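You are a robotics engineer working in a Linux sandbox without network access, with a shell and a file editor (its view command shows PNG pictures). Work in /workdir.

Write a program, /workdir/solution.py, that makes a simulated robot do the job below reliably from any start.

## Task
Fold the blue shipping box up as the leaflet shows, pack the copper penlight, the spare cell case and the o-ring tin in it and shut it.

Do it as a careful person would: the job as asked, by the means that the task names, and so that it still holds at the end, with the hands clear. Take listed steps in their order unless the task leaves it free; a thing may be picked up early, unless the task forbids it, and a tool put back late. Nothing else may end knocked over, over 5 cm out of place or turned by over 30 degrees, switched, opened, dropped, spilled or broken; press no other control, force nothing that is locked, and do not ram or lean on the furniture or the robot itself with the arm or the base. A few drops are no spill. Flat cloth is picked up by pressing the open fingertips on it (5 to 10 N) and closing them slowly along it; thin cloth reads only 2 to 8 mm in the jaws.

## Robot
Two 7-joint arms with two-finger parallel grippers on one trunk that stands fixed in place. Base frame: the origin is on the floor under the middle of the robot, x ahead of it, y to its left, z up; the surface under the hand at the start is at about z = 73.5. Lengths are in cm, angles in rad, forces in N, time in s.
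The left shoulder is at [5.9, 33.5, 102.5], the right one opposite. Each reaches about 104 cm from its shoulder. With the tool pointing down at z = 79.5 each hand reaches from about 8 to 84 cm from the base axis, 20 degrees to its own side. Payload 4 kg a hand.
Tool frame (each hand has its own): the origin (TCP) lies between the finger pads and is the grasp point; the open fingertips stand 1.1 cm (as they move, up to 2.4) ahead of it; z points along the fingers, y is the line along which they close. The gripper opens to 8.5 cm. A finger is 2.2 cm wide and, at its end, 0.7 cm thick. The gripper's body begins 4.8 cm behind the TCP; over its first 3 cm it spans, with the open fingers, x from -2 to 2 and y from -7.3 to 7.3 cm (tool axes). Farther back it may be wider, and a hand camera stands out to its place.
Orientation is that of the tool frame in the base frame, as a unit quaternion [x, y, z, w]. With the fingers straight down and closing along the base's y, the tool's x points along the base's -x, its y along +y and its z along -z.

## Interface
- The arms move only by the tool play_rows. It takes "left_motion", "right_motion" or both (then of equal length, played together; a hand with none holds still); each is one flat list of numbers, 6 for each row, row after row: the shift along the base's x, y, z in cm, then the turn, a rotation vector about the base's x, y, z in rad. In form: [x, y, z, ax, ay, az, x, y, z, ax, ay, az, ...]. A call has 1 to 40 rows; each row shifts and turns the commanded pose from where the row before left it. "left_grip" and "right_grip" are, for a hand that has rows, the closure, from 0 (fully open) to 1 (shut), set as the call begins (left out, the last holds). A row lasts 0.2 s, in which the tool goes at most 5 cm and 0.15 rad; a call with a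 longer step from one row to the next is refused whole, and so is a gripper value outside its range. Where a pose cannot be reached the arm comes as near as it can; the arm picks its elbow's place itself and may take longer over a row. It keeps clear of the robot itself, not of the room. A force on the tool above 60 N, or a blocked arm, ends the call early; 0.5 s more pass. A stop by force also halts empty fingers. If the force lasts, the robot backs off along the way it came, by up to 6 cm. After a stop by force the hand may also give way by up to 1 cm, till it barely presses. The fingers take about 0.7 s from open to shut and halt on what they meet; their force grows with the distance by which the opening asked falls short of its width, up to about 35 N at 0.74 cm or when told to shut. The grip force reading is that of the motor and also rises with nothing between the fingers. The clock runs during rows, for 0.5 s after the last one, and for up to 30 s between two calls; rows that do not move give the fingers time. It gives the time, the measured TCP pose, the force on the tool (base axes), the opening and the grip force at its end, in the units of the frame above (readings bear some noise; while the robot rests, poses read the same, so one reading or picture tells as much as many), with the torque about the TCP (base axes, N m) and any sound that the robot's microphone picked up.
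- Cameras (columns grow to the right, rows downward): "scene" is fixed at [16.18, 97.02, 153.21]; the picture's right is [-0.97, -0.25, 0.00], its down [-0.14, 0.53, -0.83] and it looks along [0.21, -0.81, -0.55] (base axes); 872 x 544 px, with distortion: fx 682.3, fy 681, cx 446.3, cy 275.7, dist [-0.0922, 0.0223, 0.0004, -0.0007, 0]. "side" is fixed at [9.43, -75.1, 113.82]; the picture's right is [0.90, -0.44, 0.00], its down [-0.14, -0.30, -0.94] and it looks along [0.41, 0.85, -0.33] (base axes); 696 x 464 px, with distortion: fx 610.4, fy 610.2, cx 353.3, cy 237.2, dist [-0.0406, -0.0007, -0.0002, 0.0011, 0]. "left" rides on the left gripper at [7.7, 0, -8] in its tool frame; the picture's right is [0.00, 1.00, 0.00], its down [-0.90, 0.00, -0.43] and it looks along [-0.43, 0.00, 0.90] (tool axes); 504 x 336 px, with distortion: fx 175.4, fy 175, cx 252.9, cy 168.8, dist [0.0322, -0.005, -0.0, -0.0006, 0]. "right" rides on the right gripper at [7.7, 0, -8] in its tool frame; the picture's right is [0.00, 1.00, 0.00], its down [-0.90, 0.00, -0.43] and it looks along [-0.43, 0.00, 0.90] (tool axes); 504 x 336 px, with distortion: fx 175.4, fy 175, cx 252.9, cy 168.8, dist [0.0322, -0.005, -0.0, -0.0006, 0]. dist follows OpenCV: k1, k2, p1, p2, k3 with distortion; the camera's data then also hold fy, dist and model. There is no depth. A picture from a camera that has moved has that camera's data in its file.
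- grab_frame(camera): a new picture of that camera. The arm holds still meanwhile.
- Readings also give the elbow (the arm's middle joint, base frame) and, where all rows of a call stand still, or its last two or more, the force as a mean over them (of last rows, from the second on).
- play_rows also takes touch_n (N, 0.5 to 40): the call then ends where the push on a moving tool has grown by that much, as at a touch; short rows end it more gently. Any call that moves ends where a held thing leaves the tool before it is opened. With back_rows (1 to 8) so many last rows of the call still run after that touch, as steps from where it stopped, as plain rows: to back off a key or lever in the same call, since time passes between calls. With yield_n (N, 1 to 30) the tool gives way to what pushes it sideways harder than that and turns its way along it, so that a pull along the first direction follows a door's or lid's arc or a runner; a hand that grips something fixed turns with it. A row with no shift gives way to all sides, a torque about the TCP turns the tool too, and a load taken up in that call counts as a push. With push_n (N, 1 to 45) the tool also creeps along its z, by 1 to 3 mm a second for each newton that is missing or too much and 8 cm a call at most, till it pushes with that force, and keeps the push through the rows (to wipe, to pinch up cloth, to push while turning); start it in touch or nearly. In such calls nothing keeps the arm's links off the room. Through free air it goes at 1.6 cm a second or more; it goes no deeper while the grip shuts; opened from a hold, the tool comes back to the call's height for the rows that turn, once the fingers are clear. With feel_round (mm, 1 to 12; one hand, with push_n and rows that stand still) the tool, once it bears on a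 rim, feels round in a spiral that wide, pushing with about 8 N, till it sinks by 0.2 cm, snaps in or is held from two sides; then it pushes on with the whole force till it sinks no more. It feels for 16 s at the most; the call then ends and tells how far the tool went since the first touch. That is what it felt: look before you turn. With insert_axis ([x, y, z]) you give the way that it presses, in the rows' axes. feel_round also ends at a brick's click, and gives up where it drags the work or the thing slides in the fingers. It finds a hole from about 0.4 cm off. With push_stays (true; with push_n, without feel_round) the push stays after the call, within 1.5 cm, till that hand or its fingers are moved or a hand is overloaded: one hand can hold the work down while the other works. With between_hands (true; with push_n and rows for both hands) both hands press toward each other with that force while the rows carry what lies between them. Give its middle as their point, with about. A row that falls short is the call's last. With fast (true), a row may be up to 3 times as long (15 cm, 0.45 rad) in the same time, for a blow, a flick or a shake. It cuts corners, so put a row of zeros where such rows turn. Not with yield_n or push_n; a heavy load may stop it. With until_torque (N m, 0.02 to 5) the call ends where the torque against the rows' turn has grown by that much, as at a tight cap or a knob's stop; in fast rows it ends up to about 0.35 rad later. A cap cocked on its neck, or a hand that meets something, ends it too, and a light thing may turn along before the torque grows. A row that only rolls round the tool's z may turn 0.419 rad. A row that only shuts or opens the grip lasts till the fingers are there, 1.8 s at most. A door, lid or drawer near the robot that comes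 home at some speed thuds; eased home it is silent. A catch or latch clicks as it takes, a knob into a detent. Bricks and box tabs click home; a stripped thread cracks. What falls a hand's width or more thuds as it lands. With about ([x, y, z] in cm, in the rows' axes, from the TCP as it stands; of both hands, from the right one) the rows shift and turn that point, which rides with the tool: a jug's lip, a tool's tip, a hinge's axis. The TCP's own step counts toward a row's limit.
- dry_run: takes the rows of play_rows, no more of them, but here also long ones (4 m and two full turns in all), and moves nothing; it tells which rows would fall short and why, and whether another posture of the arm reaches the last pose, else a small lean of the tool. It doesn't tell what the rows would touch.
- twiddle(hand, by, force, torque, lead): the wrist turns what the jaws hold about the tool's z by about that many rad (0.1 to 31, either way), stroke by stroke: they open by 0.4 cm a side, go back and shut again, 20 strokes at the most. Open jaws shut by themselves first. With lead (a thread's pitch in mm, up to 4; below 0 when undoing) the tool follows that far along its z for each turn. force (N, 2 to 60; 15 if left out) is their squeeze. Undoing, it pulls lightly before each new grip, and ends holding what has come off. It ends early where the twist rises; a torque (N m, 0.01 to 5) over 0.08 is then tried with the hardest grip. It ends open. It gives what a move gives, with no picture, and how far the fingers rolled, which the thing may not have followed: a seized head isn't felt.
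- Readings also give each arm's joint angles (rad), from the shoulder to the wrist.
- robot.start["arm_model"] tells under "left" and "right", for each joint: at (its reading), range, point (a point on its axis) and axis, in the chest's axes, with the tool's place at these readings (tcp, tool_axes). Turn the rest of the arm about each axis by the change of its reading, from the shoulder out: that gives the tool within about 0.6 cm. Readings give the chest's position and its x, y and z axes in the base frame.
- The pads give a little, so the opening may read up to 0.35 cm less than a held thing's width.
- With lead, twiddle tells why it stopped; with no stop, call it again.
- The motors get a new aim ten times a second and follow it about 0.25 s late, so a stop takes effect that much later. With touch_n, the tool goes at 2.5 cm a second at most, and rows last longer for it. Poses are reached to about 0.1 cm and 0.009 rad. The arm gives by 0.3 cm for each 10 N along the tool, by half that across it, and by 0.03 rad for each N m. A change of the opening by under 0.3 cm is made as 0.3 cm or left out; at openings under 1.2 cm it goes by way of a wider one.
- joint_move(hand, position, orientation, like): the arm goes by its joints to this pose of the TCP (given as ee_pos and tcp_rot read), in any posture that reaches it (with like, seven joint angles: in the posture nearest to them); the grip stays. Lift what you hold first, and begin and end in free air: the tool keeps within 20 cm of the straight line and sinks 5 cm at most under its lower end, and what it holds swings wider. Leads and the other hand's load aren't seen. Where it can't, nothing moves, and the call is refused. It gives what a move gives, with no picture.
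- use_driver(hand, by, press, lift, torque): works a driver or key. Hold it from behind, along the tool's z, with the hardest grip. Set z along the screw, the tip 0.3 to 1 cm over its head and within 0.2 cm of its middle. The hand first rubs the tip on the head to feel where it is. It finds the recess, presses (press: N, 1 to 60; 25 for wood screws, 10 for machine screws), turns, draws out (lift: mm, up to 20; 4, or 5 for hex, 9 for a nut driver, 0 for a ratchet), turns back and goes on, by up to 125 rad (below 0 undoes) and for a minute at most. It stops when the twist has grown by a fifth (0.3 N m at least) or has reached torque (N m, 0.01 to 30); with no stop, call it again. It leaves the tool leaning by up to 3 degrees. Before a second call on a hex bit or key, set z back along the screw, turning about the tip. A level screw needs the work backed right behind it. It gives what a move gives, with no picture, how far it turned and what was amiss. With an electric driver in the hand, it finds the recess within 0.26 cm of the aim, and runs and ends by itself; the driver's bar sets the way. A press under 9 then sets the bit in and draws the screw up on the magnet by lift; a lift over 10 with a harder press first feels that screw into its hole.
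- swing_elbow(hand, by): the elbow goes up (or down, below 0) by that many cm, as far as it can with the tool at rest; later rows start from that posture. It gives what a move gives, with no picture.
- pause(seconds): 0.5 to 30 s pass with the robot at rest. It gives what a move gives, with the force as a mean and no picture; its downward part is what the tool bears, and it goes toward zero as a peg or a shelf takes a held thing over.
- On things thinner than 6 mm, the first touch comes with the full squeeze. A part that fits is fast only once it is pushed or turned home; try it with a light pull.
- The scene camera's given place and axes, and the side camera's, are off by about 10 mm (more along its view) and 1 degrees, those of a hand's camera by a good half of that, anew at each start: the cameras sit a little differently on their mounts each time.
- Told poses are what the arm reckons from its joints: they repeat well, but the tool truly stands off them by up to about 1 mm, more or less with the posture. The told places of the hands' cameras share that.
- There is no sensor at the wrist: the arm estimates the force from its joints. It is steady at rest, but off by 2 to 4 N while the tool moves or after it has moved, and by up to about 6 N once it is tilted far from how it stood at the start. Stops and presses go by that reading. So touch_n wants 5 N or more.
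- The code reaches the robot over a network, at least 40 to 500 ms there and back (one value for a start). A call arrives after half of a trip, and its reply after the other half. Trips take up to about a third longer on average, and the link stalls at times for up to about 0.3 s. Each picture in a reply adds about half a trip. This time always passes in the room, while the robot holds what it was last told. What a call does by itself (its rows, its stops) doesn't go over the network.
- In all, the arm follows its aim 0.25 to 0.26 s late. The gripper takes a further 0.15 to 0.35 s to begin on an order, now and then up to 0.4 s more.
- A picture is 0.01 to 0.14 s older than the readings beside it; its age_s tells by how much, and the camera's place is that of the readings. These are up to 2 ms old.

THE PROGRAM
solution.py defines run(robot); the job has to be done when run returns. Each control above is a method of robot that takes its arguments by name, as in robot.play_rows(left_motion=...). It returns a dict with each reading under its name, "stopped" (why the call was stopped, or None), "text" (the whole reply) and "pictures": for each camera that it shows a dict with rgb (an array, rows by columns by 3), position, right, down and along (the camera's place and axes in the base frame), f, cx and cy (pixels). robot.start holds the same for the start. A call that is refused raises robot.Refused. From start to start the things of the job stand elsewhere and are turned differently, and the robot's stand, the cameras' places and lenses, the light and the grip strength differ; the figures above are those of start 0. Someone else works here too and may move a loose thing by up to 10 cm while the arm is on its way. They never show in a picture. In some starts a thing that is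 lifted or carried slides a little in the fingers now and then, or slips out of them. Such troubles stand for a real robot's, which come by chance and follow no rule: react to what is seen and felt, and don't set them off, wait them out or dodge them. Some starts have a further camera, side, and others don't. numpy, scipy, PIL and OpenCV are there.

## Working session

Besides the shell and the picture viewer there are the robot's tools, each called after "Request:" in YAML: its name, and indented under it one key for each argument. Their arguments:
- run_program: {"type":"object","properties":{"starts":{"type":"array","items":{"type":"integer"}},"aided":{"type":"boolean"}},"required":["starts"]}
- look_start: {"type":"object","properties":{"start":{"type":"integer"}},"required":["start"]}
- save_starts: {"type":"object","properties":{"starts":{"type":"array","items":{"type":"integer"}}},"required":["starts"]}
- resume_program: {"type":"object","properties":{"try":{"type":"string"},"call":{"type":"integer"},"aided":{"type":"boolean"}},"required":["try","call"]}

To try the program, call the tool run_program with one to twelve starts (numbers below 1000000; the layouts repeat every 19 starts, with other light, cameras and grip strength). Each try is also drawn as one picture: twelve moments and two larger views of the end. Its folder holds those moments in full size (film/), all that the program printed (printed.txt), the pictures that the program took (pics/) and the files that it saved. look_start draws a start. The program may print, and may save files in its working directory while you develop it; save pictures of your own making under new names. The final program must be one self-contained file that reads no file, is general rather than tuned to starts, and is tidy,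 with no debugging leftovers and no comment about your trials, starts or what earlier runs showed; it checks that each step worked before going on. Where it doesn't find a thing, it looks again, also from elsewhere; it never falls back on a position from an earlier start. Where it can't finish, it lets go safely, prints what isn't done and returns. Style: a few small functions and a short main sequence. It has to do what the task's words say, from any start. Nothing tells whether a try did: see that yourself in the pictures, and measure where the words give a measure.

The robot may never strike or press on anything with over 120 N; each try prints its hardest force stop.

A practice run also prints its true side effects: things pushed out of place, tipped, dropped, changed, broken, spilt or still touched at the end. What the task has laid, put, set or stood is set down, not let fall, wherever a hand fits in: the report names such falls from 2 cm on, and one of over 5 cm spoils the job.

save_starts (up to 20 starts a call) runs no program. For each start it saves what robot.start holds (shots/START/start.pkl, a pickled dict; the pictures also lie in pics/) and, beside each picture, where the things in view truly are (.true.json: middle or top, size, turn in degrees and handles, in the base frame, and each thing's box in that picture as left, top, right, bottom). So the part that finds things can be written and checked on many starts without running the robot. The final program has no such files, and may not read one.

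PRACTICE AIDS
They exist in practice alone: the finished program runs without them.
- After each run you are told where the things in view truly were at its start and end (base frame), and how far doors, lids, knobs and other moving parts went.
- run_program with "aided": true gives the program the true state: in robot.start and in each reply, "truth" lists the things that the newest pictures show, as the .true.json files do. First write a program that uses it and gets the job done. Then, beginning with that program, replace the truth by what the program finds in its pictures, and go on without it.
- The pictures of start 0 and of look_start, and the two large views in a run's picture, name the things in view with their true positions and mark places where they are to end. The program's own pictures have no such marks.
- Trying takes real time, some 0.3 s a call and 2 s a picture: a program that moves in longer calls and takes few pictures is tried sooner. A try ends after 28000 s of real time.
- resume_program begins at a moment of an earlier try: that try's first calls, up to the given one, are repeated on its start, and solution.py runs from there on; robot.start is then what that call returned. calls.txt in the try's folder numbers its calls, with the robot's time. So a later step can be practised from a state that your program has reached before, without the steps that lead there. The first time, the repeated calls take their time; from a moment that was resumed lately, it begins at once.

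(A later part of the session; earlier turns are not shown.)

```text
start 260: the program ran to its end; ended at 929 s after 319 calls; force stops 0; side effects: none; picture: runs/098_start260/film.png
truly, at the start (base frame, cm): blue shipping box middle [45.5, -3.1, 73.6], turned -75.0 degrees; copper penlight middle [55.4, 25.0, 74.5], turned -53.0 degrees; blue shipping box inside top [45.7, -3.0, 73.8], turned -75.0 degrees; spare cell case middle [65.4, -18.7, 74.4], turned 68.0 degrees; o-ring tin middle [55.7, -20.3, 74.4], turned 172.0 degrees; burnt board middle [60.5, -31.5, 74.9], turned -90.0 degrees; lamp thumb nut middle [51.5, -45.0, 82.3], turned -90.0 degrees; ribbed parts rest middle [50.0, -31.5, 74.1], turned -90.0 degrees; blue shipping box right back ear middle [56.7, -12.1, 73.6], turned to 0.0 degrees (shut 90.0, open 0.0); blue shipping box right side middle [48.5, -14.3, 73.6], turned to 0.0 degrees (shut 90.0, open 0.0); front frame middle [51.5, -50.0, 81.1], turned -90.0 degrees; cover pane middle [51.5, -50.0, 80.4], turned -90.0 degrees; reflector block middle [51.5, -50.0, 79.2], turned -90.0 degrees; blue shipping box left back ear middle [50.8, 10.3, 73.6], turned to 0.0 degrees (shut 90.0, open 0.0); spacer plate middle [51.5, -50.0, 78.0], turned -90.0 degrees; new board middle [51.5, -50.0, 77.5], turned -90.0 degrees
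truly, at the end (base frame, cm): blue shipping box middle [45.1, -6.6, 73.6], turned -1.0 degrees; copper penlight middle [43.5, -2.8, 74.8], turned -100.0 degrees; blue shipping box inside top [45.1, -6.4, 73.8], turned -1.0 degrees; spare cell case middle [41.6, -7.7, 74.7], turned 91.0 degrees; o-ring tin middle [50.0, -6.8, 74.7], turned 97.0 degrees; blue shipping box wall top middle [45.0, -12.5, 78.5], turned to 87.7 degrees (shut 90.0, open 0.0); blue shipping box lid middle [45.1, -5.9, 78.2], turned to 95.2 degrees (shut 90.0, open 0.0); blue shipping box inner wall middle [45.0, -12.1, 76.1], turned to 91.4 degrees (shut 90.0, open 0.0); blue shipping box front wall middle [45.0, -12.8, 76.1], turned to 89.4 degrees (shut 90.0, open 0.0); blue shipping box lid flap middle [45.1, -11.6, 75.9], turned to 84.5 degrees (shut 90.0, open 0.0); blue shipping box left front ear middle [38.8, -12.4, 76.1], turned to 89.6 degrees (shut 90.0, open 0.0); blue shipping box right front ear middle [51.3, -12.5, 76.1], turned to 89.6 degrees (shut 90.0, open 0.0); blue shipping box left lid wing middle [36.5, -6.0, 76.4], turned to 94.1 degrees (shut 90.0, open 0.0); blue shipping box right lid wing middle [53.7, -6.2, 76.4], turned to 92.9 degrees (shut 90.0, open 0.0); blue shipping box left side middle [36.0, -6.5, 76.1], turned to 90.0 degrees (shut 90.0, open 0.0); blue shipping box right side middle [54.3, -6.7, 76.1], turned to 90.0 degrees (shut 90.0, open 0.0)
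truly, parts that move: blue shipping box right back ear turns from 90 (shut) to 0 (open) degrees: 0 at the start, -19.5 to 157.2 on the way, 90 at the end; blue shipping box right side turns from 90 (shut) to 0 (open) degrees: 0 at the start, 0 to 143.1 on the way, 90 at the end; blue shipping box left back ear turns from 90 (shut) to 0 (open) degrees: 0 at the start, -18.3 to 157.6 on the way, 86.6 at the end; blue shipping box left side turns from 90 (shut) to 0 (open) degrees: 0 at the start, 0 to 142.6 on the way, 90 at the end; blue shipping box right front ear turns from 90 (shut) to 0 (open) degrees: -0 at the start, -19.5 to 158.1 on the way, 89.6 at the end; blue shipping box left front ear turns from 90 (shut) to 0 (open) degrees: -0 at the start, -18.4 to 159.6 on the way, 89.6 at the end; blue shipping box front wall turns from 90 (shut) to 0 (open) degrees: -0 at the start, -0 to 91.2 on the way, 89.4 at the end; blue shipping box wall top turns from 90 (shut) to 0 (open) degrees: -0 at the start, -0 to 90.4 on the way, 87.7 at the end
fold a side up: the copper penlight slipped out

start 261: the program ran to its end; ended at 919 s after 369 calls; force stops 0; side effects: none; picture: runs/098_start261/film.png
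truly, at the start (base frame, cm): blue shipping box middle [39.2, -6.4, 73.6], turned -98.0 degrees; copper penlight middle [50.5, 16.9, 74.5], turned -148.0 degrees; blue shipping box inside top [39.4, -6.4, 73.8], turned -98.0 degrees; spare cell case middle [54.3, -27.3, 74.4], turned 165.0 degrees; o-ring tin middle [44.1, -28.3, 74.4], turned -64.0 degrees; lamp thumb nut middle [46.5, -55.0, 82.3], turned -90.0 degrees; blue shipping box left back ear middle [49.3, 3.8, 73.6], turned to 0.0 degrees (shut 90.0, open 0.0); burnt board middle [55.5, -41.5, 74.9], turned -90.0 degrees; ribbed parts rest middle [45.0, -41.5, 74.1], turned -90.0 degrees; yellow fuse middle [50.5, 29.5, 75.6], turned -90.0 degrees; blue shipping box left lid wing middle [57.5, 1.5, 73.6], turned to 0.0 degrees (shut 90.0, open 0.0); front frame middle [46.5, -60.0, 81.1], turned -90.0 degrees; cover pane middle [46.5, -60.0, 80.4], turned -90.0 degrees; blue shipping box left side middle [40.9, 5.1, 73.6], turned to 0.0 degrees (shut 90.0, open 0.0); fuse stand middle [50.5, 29.5, 74.2], turned -90.0 degrees; reflector block middle [46.5, -60.0, 79.2], turned -90.0 degrees
truly, at the end (base frame, cm): blue shipping box middle [41.3, 4.8, 73.6], turned -180.0 degrees; copper penlight middle [39.6, 0.9, 74.8], turned -86.0 degrees; blue shipping box inside top [41.3, 4.6, 73.8], turned -180.0 degrees; spare cell case middle [37.8, 5.9, 74.7], turned 90.0 degrees; o-ring tin middle [46.2, 5.1, 74.7], turned -93.0 degrees; blue shipping box wall top middle [41.2, 10.6, 78.5], turned to 88.3 degrees (shut 90.0, open 0.0); blue shipping box lid middle [41.3, 4.1, 78.2], turned to 95.1 degrees (shut 90.0, open 0.0); blue shipping box inner wall middle [41.2, 10.3, 76.1], turned to 90.9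 degrees (shut 90.0, open 0.0); blue shipping box front wall middle [41.2, 11.0, 76.1], turned to 89.4 degrees (shut 90.0, open 0.0); blue shipping box lid flap middle [41.2, 9.8, 76.0], turned to 84.6 degrees (shut 90.0, open 0.0); blue shipping box right front ear middle [35.0, 10.6, 76.1], turned to 89.6 degrees (shut 90.0, open 0.0); blue shipping box left front ear middle [47.4, 10.7, 76.1], turned to 89.6 degrees (shut 90.0, open 0.0); blue shipping box right lid wing middle [32.7, 4.2, 76.4], turned to 93.1 degrees (shut 90.0, open 0.0); blue shipping box left lid wing middle [49.9, 4.3, 76.4], turned to 93.5 degrees (shut 90.0, open 0.0); blue shipping box right side middle [32.1, 4.7, 76.1], turned to 90.0 degrees (shut 90.0, open 0.0); blue shipping box left side middle [50.4, 4.9, 76.1], turned to 89.9 degrees (shut 90.0, open 0.0)
truly, parts that move: blue shipping box left back ear turns from 90 (shut) to 0 (open) degrees: 0 at the start, -18.9 to 158.7 on the way, 90 at the end; blue shipping box left lid wing turns from 90 (shut) to 0 (open) degrees: 0 at the start, 0 to 165.6 on the way, 93.5 at the end; blue shipping box left side turns from 90 (shut) to 0 (open) degrees: 0 at the start, 0 to 142.9 on the way, 89.9 at the end; blue shipping box left front ear turns from 90 (shut) to 0 (open) degrees: -0 at the start, -19 to 158.7 on the way, 89.6 at the end; blue shipping box right side turns from 90 (shut) to 0 (open) degrees: 0 at the start, 0 to 143.9 on the way, 90 at the end; blue shipping box right back ear turns from 90 (shut) to 0 (open) degrees: 0 at the start, -21.7 to 157 on the way, 85.8 at the end; blue shipping box right front ear turns from 90 (shut) to 0 (open) degrees: -0 at the start, -21.7 to 159.6 on the way, 89.6 at the end; blue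 shipping box right lid wing turns from 90 (shut) to 0 (open) degrees: 0 at the start, 0 to 163.9 on the way, 93.1 at the end

start 262: the program ran to its end; ended at 912 s after 334 calls; force stops 0; side effects: none; picture: runs/098_start262/film.png
truly, at the start (base frame, cm): blue shipping box middle [48.5, 2.0, 73.6], turned 18.0 degrees; copper penlight middle [65.0, 16.0, 74.5], turned -124.0 degrees; blue shipping box inside top [48.5, 2.2, 73.8], turned 18.0 degrees; spare cell case middle [66.4, -12.3, 74.4], turned -20.0 degrees; o-ring tin middle [67.8, 3.1, 74.4], turned 121.0 degrees; blue shipping box left front ear middle [40.3, -9.9, 73.6], turned to -0.0 degrees (shut 90.0, open 0.0); blue shipping box inner wall middle [52.9, -11.3, 73.6], turned to -0.0 degrees (shut 90.0, open 0.0); blue shipping box wall top middle [52.1, -8.7, 73.6], turned to -0.0 degrees (shut 90.0, open 0.0); blue shipping box lid middle [43.3, 17.8, 73.6], turned to -0.0 degrees (shut 90.0, open 0.0); blue shipping box front wall middle [51.2, -6.1, 73.6], turned to -0.0 degrees (shut 90.0, open 0.0); blue shipping box back wall middle [45.9, 10.2, 73.6], turned to -0.0 degrees (shut 90.0, open 0.0); blue shipping box lid flap middle [41.0, 25.0, 73.6], turned to 0.0 degrees (shut 90.0, open 0.0); blue shipping box left side middle [37.5, -1.6, 73.6], turned to 0.0 degrees (shut 90.0, open 0.0); blue shipping box left lid wing middle [33.3, 14.8, 73.6], turned to 0.0 degrees (shut 90.0, open 0.0); blue shipping box right lid wing middle [53.2, 21.3, 73.6], turned to 0.0 degrees (shut 90.0, open 0.0); pack cell middle [42.6, 35.8, 77.1], turned -90.0 degrees
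truly, at the end (base frame, cm): blue shipping box middle [45.6, -11.4, 73.6], turned -1.0 degrees; copper penlight middle [43.9, -7.7, 74.8], turned -90.0 degrees; blue shipping box inside top [45.6, -11.2, 73.8], turned -1.0 degrees; spare cell case middle [42.2, -12.5, 74.7], turned -91.0 degrees; o-ring tin middle [50.6, -11.8, 74.7], turned -59.0 degrees; blue shipping box wall top middle [45.5, -17.2, 78.5], turned to 88.0 degrees (shut 90.0, open 0.0); blue shipping box lid middle [45.6, -10.7, 78.3], turned to 94.1 degrees (shut 90.0, open 0.0); blue shipping box lid flap middle [45.5, -16.4, 76.2], turned to 85.6 degrees (shut 90.0, open 0.0); blue shipping box inner wall middle [45.5, -16.9, 76.1], turned to 91.1 degrees (shut 90.0, open 0.0); blue shipping box front wall middle [45.5, -17.6, 76.1], turned to 89.4 degrees (shut 90.0, open 0.0); blue shipping box right front ear middle [51.7, -17.3, 76.1], turned to 89.6 degrees (shut 90.0, open 0.0); blue shipping box left front ear middle [39.2, -17.1, 76.1], turned to 89.6 degrees (shut 90.0, open 0.0); blue shipping box right lid wing middle [54.2, -11.1, 76.5], turned to 91.9 degrees (shut 90.0, open 0.0); blue shipping box left lid wing middle [37.0, -10.8, 76.5], turned to 93.5 degrees (shut 90.0, open 0.0); blue shipping box right side middle [54.7, -11.6, 76.1], turned to 89.6 degrees (shut 90.0, open 0.0); blue shipping box left side middle [36.4, -11.2, 76.1], turned to 90.0 degrees (shut 90.0, open 0.0)
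truly, parts that move: blue shipping box left front ear turns from 90 (shut) to 0 (open) degrees: -0 at the start, -20.3 to 158.3 on the way, 89.6 at the end; blue shipping box inner wall turns from 90 (shut) to 0 (open) degrees: -0 at the start, -0 to 136.5 on the way, 91.1 at the end; blue shipping box wall top turns from 90 (shut) to 0 (open) degrees: -0 at the start, -0 to 90.5 on the way, 88 at the end; blue shipping box lid turns from 90 (shut) to 0 (open) degrees: -0 at the start, -0.3 to 94.1 on the way, 94.1 at the end; blue shipping box front wall turns from 90 (shut) to 0 (open) degrees: -0 at the start, -0 to 91.6 on the way, 89.4 at the end; blue shipping box back wall turns from 90 (shut) to 0 (open) degrees: -0 at the start, -0.6 to 90.5 on the way, 87.5 at the end; blue shipping box lid flap turns from 90 (shut) to 0 (open) degrees: 0 at the start, 0 to 121.5 on the way, 85.6 at the end; blue shipping box left side turns from 90 (shut) to 0 (open) degrees: 0 at the start, 0 to 143.3 on the way, 90 at the end

start 263: the program ran to its end; ended at 853 s after 339 calls; force stops 0; side effects: none; picture: runs/098_start263/film.png
truly, at the start (base frame, cm): blue shipping box middle [46.3, -13.0, 73.6], turned -88.0 degrees; copper penlight middle [58.1, 13.2, 74.5], turned 47.0 degrees; blue shipping box inside top [46.5, -13.0, 73.8], turned -88.0 degrees; spare cell case middle [56.7, -32.1, 74.4], turned 148.0 degrees; o-ring tin middle [28.9, -30.0, 74.4], turned 0.0 degrees; lamp thumb nut middle [46.5, -60.0, 82.3], turned -90.0 degrees; burnt board middle [55.5, -46.5, 74.9], turned -90.0 degrees; ribbed parts rest middle [45.0, -46.5, 74.1], turned -90.0 degrees; blue shipping box right side middle [46.7, -24.5, 73.6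], turned to 0.0 degrees (shut 90.0, open 0.0); blue shipping box left front ear middle [37.2, -1.7, 73.6], turned to -0.0 degrees (shut 90.0, open 0.0); blue shipping box right back ear middle [55.2, -24.2, 73.6], turned to 0.0 degrees (shut 90.0, open 0.0); blue shipping box left side middle [45.9, -1.4, 73.6], turned to 0.0 degrees (shut 90.0, open 0.0); front frame middle [46.5, -65.0, 81.1], turned -90.0 degrees; blue shipping box right front ear middle [38.0, -24.8, 73.6], turned to -0.0 degrees (shut 90.0, open 0.0); cover pane middle [46.5, -65.0, 80.4], turned -90.0 degrees; reflector block middle [46.5, -65.0, 79.2], turned -90.0 degrees
truly, at the end (base frame, cm): blue shipping box middle [43.3, -21.1, 73.6], turned -1.0 degrees; copper penlight middle [41.4, -17.1, 74.8], turned 81.0 degrees; blue shipping box inside top [43.3, -21.0, 73.8], turned -1.0 degrees; spare cell case middle [39.9, -22.1, 74.7], turned 88.0 degrees; o-ring tin middle [48.2, -21.5, 74.7], turned -15.0 degrees; blue shipping box wall top middle [43.2, -27.0, 78.5], turned to 89.4 degrees (shut 90.0, open 0.0); blue shipping box lid middle [43.4, -20.4, 78.2], turned to 94.7 degrees (shut 90.0, open 0.0); blue shipping box inner wall middle [43.2, -26.6, 76.1], turned to 89.8 degrees (shut 90.0, open 0.0); blue shipping box front wall middle [43.2, -27.3, 76.1], turned to 89.4 degrees (shut 90.0, open 0.0); blue shipping box lid flap middle [43.2, -26.2, 76.0], turned to 84.9 degrees (shut 90.0, open 0.0); blue shipping box right front ear middle [49.4, -27.1, 76.1], turned to 89.6 degrees (shut 90.0, open 0.0); blue shipping box left front ear middle [37.0, -26.8, 76.1], turned to 89.6 degrees (shut 90.0, open 0.0); blue shipping box right lid wing middle [51.9, -20.8, 76.5],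 turned to 93.6 degrees (shut 90.0, open 0.0); blue shipping box left lid wing middle [34.8, -20.4, 76.5], turned to 93.4 degrees (shut 90.0, open 0.0); blue shipping box right side middle [52.5, -21.3, 76.1], turned to 90.0 degrees (shut 90.0, open 0.0); blue shipping box left side middle [34.2, -20.9, 76.1], turned to 89.9 degrees (shut 90.0, open 0.0)
truly, parts that move: blue shipping box right side turns from 90 (shut) to 0 (open) degrees: 0 at the start, 0 to 143.6 on the way, 90 at the end; blue shipping box left front ear turns from 90 (shut) to 0 (open) degrees: -0 at the start, -18 to 158.7 on the way, 89.6 at the end; blue shipping box right back ear turns from 90 (shut) to 0 (open) degrees: 0 at the start, -21.1 to 157.5 on the way, 85.9 at the end; blue shipping box left side turns from 90 (shut) to 0 (open) degrees: 0 at the start, 0 to 142.5 on the way, 89.9 at the end; blue shipping box right front ear turns from 90 (shut) to 0 (open) degrees: -0 at the start, -21.1 to 158.6 on the way, 89.6 at the end; blue shipping box front wall turns from 90 (shut) to 0 (open) degrees: -0 at the start, -0 to 91.5 on the way, 89.4 at the end; blue shipping box wall top turns from 90 (shut) to 0 (open) degrees: -0 at the start, -0 to 91.9 on the way, 89.4 at the end; blue shipping box inner wall turns from 90 (shut) to 0 (open) degrees: -0 at the start, -0 to 138.1 on the way, 89.8 at the end

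start 264: the program ran to its end; ended at 899 s after 364 calls; force stops 0; side effects: none; picture: runs/098_start264/film.png
truly, at the start (base frame, cm): blue shipping box middle [39.6, -3.8, 73.6], turned -68.0 degrees; copper penlight middle [54.3, 19.6, 74.5], turned 146.0 degrees; blue shipping box inside top [39.7, -3.8, 73.8], turned -68.0 degrees; spare cell case middle [55.6, -20.8, 74.4], turned -2.0 degrees; o-ring tin middle [44.6, -24.3, 74.4], turned 58.0 degrees; blue shipping box left lid wing middle [51.4, 12.1, 73.6], turned to 0.0 degrees (shut 90.0, open 0.0); blue shipping box lid middle [55.0, 2.3, 73.6], turned to -0.0 degrees (shut 90.0, open 0.0); blue shipping box lid flap middle [62.1, 5.1, 73.6], turned to 0.0 degrees (shut 90.0, open 0.0); blue shipping box left back ear middle [43.2, 10.0, 73.6], turned to 0.0 degrees (shut 90.0, open 0.0); blue shipping box back wall middle [47.6, -0.7, 73.6], turned to -0.0 degrees (shut 90.0, open 0.0); blue shipping box right lid wing middle [59.1, -7.3, 73.6], turned to 0.0 degrees (shut 90.0, open 0.0); blue shipping box left side middle [35.3, 6.9, 73.6], turned to 0.0 degrees (shut 90.0, open 0.0); burnt board middle [55.5, -36.5, 74.9], turned -90.0 degrees; blue shipping box right side middle [43.9, -14.6, 73.6], turned to 0.0 degrees (shut 90.0, open 0.0); blue shipping box right back ear middle [51.8, -11.4, 73.6], turned to 0.0 degrees (shut 90.0, open 0.0); ribbed parts rest middle [45.0, -36.5, 74.1], turned -90.0 degrees
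truly, at the end (base frame, cm): blue shipping box middle [43.9, -12.3, 73.6], turned -1.0 degrees; copper penlight middle [42.2, -8.3, 74.8], turned -95.0 degrees; blue shipping box inside top [43.9, -12.1, 73.8], turned -1.0 degrees; spare cell case middle [40.4, -13.5, 74.7], turned -91.0 degrees; o-ring tin middle [48.9, -12.7, 74.7], turned 27.0 degrees; blue shipping box wall top middle [43.8, -18.1, 78.5], turned to 88.8 degrees (shut 90.0, open 0.0); blue shipping box lid middle [43.9, -11.6, 78.2], turned to 94.9 degrees (shut 90.0, open 0.0); blue shipping box inner wall middle [43.8, -17.7, 76.1], turned to 90.4 degrees (shut 90.0, open 0.0); blue shipping box front wall middle [43.8, -18.5, 76.1], turned to 89.4 degrees (shut 90.0, open 0.0); blue shipping box lid flap middle [43.8, -17.3, 76.0], turned to 84.7 degrees (shut 90.0, open 0.0); blue shipping box left front ear middle [37.6, -18.0, 76.0], turned to 89.6 degrees (shut 90.0, open 0.0); blue shipping box right front ear middle [50.0, -18.2, 76.0], turned to 89.6 degrees (shut 90.0, open 0.0); blue shipping box left lid wing middle [35.3, -11.6, 76.4], turned to 93.1 degrees (shut 90.0, open 0.0); blue shipping box right lid wing middle [52.5, -11.9, 76.4], turned to 93.8 degrees (shut 90.0, open 0.0); blue shipping box left side middle [34.8, -12.1, 76.1], turned to 90.7 degrees (shut 90.0, open 0.0); blue shipping box right side middle [53.0, -12.4, 76.1], turned to 90.6 degrees (shut 90.0, open 0.0)
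truly, parts that move: blue shipping box left lid wing turns from 90 (shut) to 0 (open) degrees: 0 at the start, 0 to 164.6 on the way, 93.1 at the end; blue shipping box lid turns from 90 (shut) to 0 (open) degrees: -0 at the start, -0.1 to 94.9 on the way, 94.9 at the end; blue shipping box lid flap turns from 90 (shut) to 0 (open) degrees: 0 at the start, 0 to 123.2 on the way, 84.7 at the end; blue shipping box left back ear turns from 90 (shut) to 0 (open) degrees: 0 at the start, -23.3 to 157.9 on the way, 90 at the end; blue shipping box back wall turns from 90 (shut) to 0 (open) degrees: -0 at the start, -0.8 to 90.5 on the way, 87.5 at the end; blue shipping box right lid wing turns from 90 (shut) to 0 (open) degrees: 0 at the start, 0 to 166 on the way, 93.8 at the end; blue shipping box left side turns from 90 (shut) to 0 (open) degrees: 0 at the start, 0 to 144.4 on the way, 90.7 at the end; blue shipping box right side turns from 90 (shut) to 0 (open) degrees: 0 at the start, 0 to 143.1 on the way, 90.6 at the end

start 265: the program ran to its end; ended at 892 s after 317 calls; force stops 0; side effects: none; picture: runs/098_start265/film.png
truly, at the start (base frame, cm): blue shipping box middle [39.3, 0.1, 73.6], turned -63.0 degrees; copper penlight middle [61.5, 28.0, 74.5], turned -140.0 degrees; blue shipping box inside top [39.5, 0.2, 73.8], turned -63.0 degrees; spare cell case middle [44.8, -17.4, 74.4], turned -114.0 degrees; o-ring tin middle [63.5, -16.1, 74.4], turned 56.0 degrees; blue shipping box left lid wing middle [49.7, 17.1, 73.6], turned to 0.0 degrees (shut 90.0, open 0.0); blue shipping box lid middle [54.2, 7.6, 73.6], turned to -0.0 degrees (shut 90.0, open 0.0); blue shipping box lid flap middle [61.0, 11.1, 73.6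], turned to 0.0 degrees (shut 90.0, open 0.0); blue shipping box left back ear middle [41.8, 14.3, 73.6], turned to 0.0 degrees (shut 90.0, open 0.0); blue shipping box back wall middle [47.0, 4.0, 73.6], turned to -0.0 degrees (shut 90.0, open 0.0); burnt board middle [55.5, -31.5, 74.9], turned -90.0 degrees; ribbed parts rest middle [45.0, -31.5, 74.1], turned -90.0 degrees; blue shipping box right lid wing middle [59.1, -1.6, 73.6], turned to 0.0 degrees (shut 90.0, open 0.0); lamp thumb nut middle [46.5, -45.0, 82.3], turned -90.0 degrees; blue shipping box right side middle [44.6, -10.2, 73.6], turned to 0.0 degrees (shut 90.0, open 0.0); blue shipping box left side middle [34.1, 10.5, 73.6], turned to 0.0 degrees (shut 90.0, open 0.0)
truly, at the end (base frame, cm): blue shipping box middle [43.9, -7.6, 73.6], turned 0.0 degrees; copper penlight middle [42.3, -3.7, 74.8], turned -96.0 degrees; blue shipping box inside top [43.9, -7.5, 73.8], turned 0.0 degrees; spare cell case middle [40.7, -8.9, 74.7], turned -90.0 degrees; o-ring tin middle [49.1, -7.9, 74.7], turned -4.0 degrees; blue shipping box wall top middle [44.0, -13.5, 78.5], turned to 88.4 degrees (shut 90.0, open 0.0); blue shipping box lid middle [43.9, -6.9, 78.2], turned to 95.2 degrees (shut 90.0, open 0.0); blue shipping box inner wall middle [44.0, -13.1, 76.1], turned to 90.7 degrees (shut 90.0, open 0.0); blue shipping box front wall middle [44.0, -13.8, 76.1], turned to 89.4 degrees (shut 90.0, open 0.0); blue shipping box lid flap middle [44.0, -12.7, 75.9], turned to 84.5 degrees (shut 90.0, open 0.0); blue shipping box left front ear middle [37.7, -13.5, 76.1], turned to 89.6 degrees (shut 90.0, open 0.0); blue shipping box right front ear middle [50.2, -13.5, 76.1], turned to 89.6 degrees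 (shut 90.0, open 0.0); blue shipping box left lid wing middle [35.3, -7.2, 76.4], turned to 93.0 degrees (shut 90.0, open 0.0); blue shipping box right lid wing middle [52.5, -7.1, 76.4], turned to 93.3 degrees (shut 90.0, open 0.0); blue shipping box left side middle [34.8, -7.7, 76.1], turned to 89.9 degrees (shut 90.0, open 0.0); blue shipping box right side middle [53.1, -7.6, 76.1], turned to 89.9 degrees (shut 90.0, open 0.0)
truly, parts that move: blue shipping box left lid wing turns from 90 (shut) to 0 (open) degrees: 0 at the start, 0 to 163.7 on the way, 93 at the end; blue shipping box lid turns from 90 (shut) to 0 (open) degrees: -0 at the start, -0.3 to 95.2 on the way, 95.2 at the end; blue shipping box lid flap turns from 90 (shut) to 0 (open) degrees: 0 at the start, 0 to 123.1 on the way, 84.5 at the end; blue shipping box left back ear turns from 90 (shut) to 0 (open) degrees: 0 at the start, -20.1 to 157.9 on the way, 90 at the end; blue shipping box back wall turns from 90 (shut) to 0 (open) degrees: -0 at the start, -0.6 to 90.5 on the way, 87.6 at the end; blue shipping box right lid wing turns from 90 (shut) to 0 (open) degrees: 0 at the start, 0 to 164.1 on the way, 93.3 at the end; blue shipping box right side turns from 90 (shut) to 0 (open) degrees: 0 at the start, 0 to 142.9 on the way, 89.9 at the end; blue shipping box left side turns from 90 (shut) to 0 (open) degrees: 0 at the start, 0 to 143.3 on the way, 89.9 at the end

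start 266: the program ran to its end; ended at 876 s after 349 calls; force stops 0; side effects: none; picture: runs/098_start266/film.png
truly, at the start (base frame, cm): blue shipping box middle [45.1, 3.6, 73.6], turned -109.0 degrees; copper penlight middle [46.0, 21.4, 74.5], turned 96.0 degrees; blue shipping box inside top [45.3, 3.5, 73.8], turned -109.0 degrees; spare cell case middle [56.2, -19.9, 74.4], turned 113.0 degrees; o-ring tin middle [32.2, -21.8, 74.4], turned 18.0 degrees; blue shipping box left side middle [48.9, 14.5, 73.6], turned to 0.0 degrees (shut 90.0, open 0.0); blue shipping box left back ear middle [57.0, 11.7, 73.6], turned to 0.0 degrees (shut 90.0, open 0.0); blue shipping box left front ear middle [40.6, 17.3, 73.6], turned to -0.0 degrees (shut 90.0, open 0.0); blue shipping box right back ear middle [49.4, -10.1, 73.6], turned to 0.0 degrees (shut 90.0, open 0.0); yellow fuse middle [50.5, 34.5, 75.6], turned -90.0 degrees; blue shipping box right lid wing middle [57.7, -11.8, 73.6], turned to 0.0 degrees (shut 90.0, open 0.0); burnt board middle [55.5, -36.5, 74.9], turned -90.0 degrees; fuse stand middle [50.5, 34.5, 74.2], turned -90.0 degrees; blue shipping box left lid wing middle [64.5, 7.9, 73.6], turned to 0.0 degrees (shut 90.0, open 0.0); blue shipping box back wall middle [53.2, 0.8, 73.6], turned to -0.0 degrees (shut 90.0, open 0.0); ribbed parts rest middle [45.0, -36.5, 74.1], turned -90.0 degrees
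truly, at the end (base frame, cm): blue shipping box middle [43.7, 9.8, 73.6], turned -179.0 degrees; copper penlight middle [42.0, 6.0, 74.8], turned 96.0 degrees; blue shipping box inside top [43.7, 9.7, 73.8], turned -179.0 degrees; spare cell case middle [40.3, 10.8, 74.7], turned 92.0 degrees; o-ring tin middle [48.9, 10.3, 74.7], turned -11.0 degrees; blue shipping box wall top middle [43.6, 15.7, 78.5], turned to 88.2 degrees (shut 90.0, open 0.0); blue shipping box lid middle [43.7, 9.1, 78.3], turned to 94.1 degrees (shut 90.0, open 0.0); blue shipping box lid flap middle [43.6, 14.9, 76.2], turned to 85.6 degrees (shut 90.0, open 0.0); blue shipping box inner wall middle [43.6, 15.3, 76.1], turned to 91.0 degrees (shut 90.0, open 0.0); blue shipping box front wall middle [43.6, 16.0, 76.1], turned to 89.4 degrees (shut 90.0, open 0.0); blue shipping box left front ear middle [49.9, 15.8, 76.1], turned to 89.6 degrees (shut 90.0, open 0.0); blue shipping box right front ear middle [37.4, 15.6, 76.1], turned to 89.6 degrees (shut 90.0, open 0.0); blue shipping box left lid wing middle [52.3, 9.5, 76.5], turned to 92.7 degrees (shut 90.0, open 0.0); blue shipping box right lid wing middle [35.2, 9.2, 76.5], turned to 94.8 degrees (shut 90.0, open 0.0); blue shipping box left side middle [52.9, 10.0, 76.1], turned to 89.6 degrees (shut 90.0, open 0.0); blue shipping box right side middle [34.5, 9.7, 76.1], turned to 89.6 degrees (shut 90.0, open 0.0)
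truly, parts that move: blue shipping box left side turns from 90 (shut) to 0 (open) degrees: 0 at the start, 0 to 143.2 on the way, 89.6 at the end; blue shipping box left back ear turns from 90 (shut) to 0 (open) degrees: 0 at the start, -19.8 to 159.2 on the way, 86.7 at the end; blue shipping box left front ear turns from 90 (shut) to 0 (open) degrees: -0 at the start, -19.8 to 158.7 on the way, 89.6 at the end; blue shipping box right back ear turns from 90 (shut) to 0 (open) degrees: 0 at the start, -21.3 to 157.2 on the way, 90 at the end; blue shipping box right lid wing turns from 90 (shut) to 0 (open) degrees: 0 at the start, 0 to 167.1 on the way, 94.8 at the end; blue shipping box left lid wing turns from 90 (shut) to 0 (open) degrees: 0 at the start, 0 to 164.4 on the way, 92.7 at the end; blue shipping box back wall turns from 90 (shut) to 0 (open) degrees: -0 at the start, -0.8 to 90.6 on the way, 87.5 at the end; blue shipping box front wall turns from 90 (shut) to 0 (open) degrees: -0 at the start, -0.1 to 92.2 on the way, 89.4 at the end
```

```bash
cd /workdir && cmp solution.py keep/v098.py && echo same && wc -l solution.py && grep -n "truth\|open(\|imwrite\|pickle" solution.py | head; ls runs | tail -12
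```

```text
same
1191 solution.py
096_start256
097_start256
098_start257
098_start258
098_start259
098_start260
098_start261
098_start262
098_start263
098_start264
098_start265
098_start266
```

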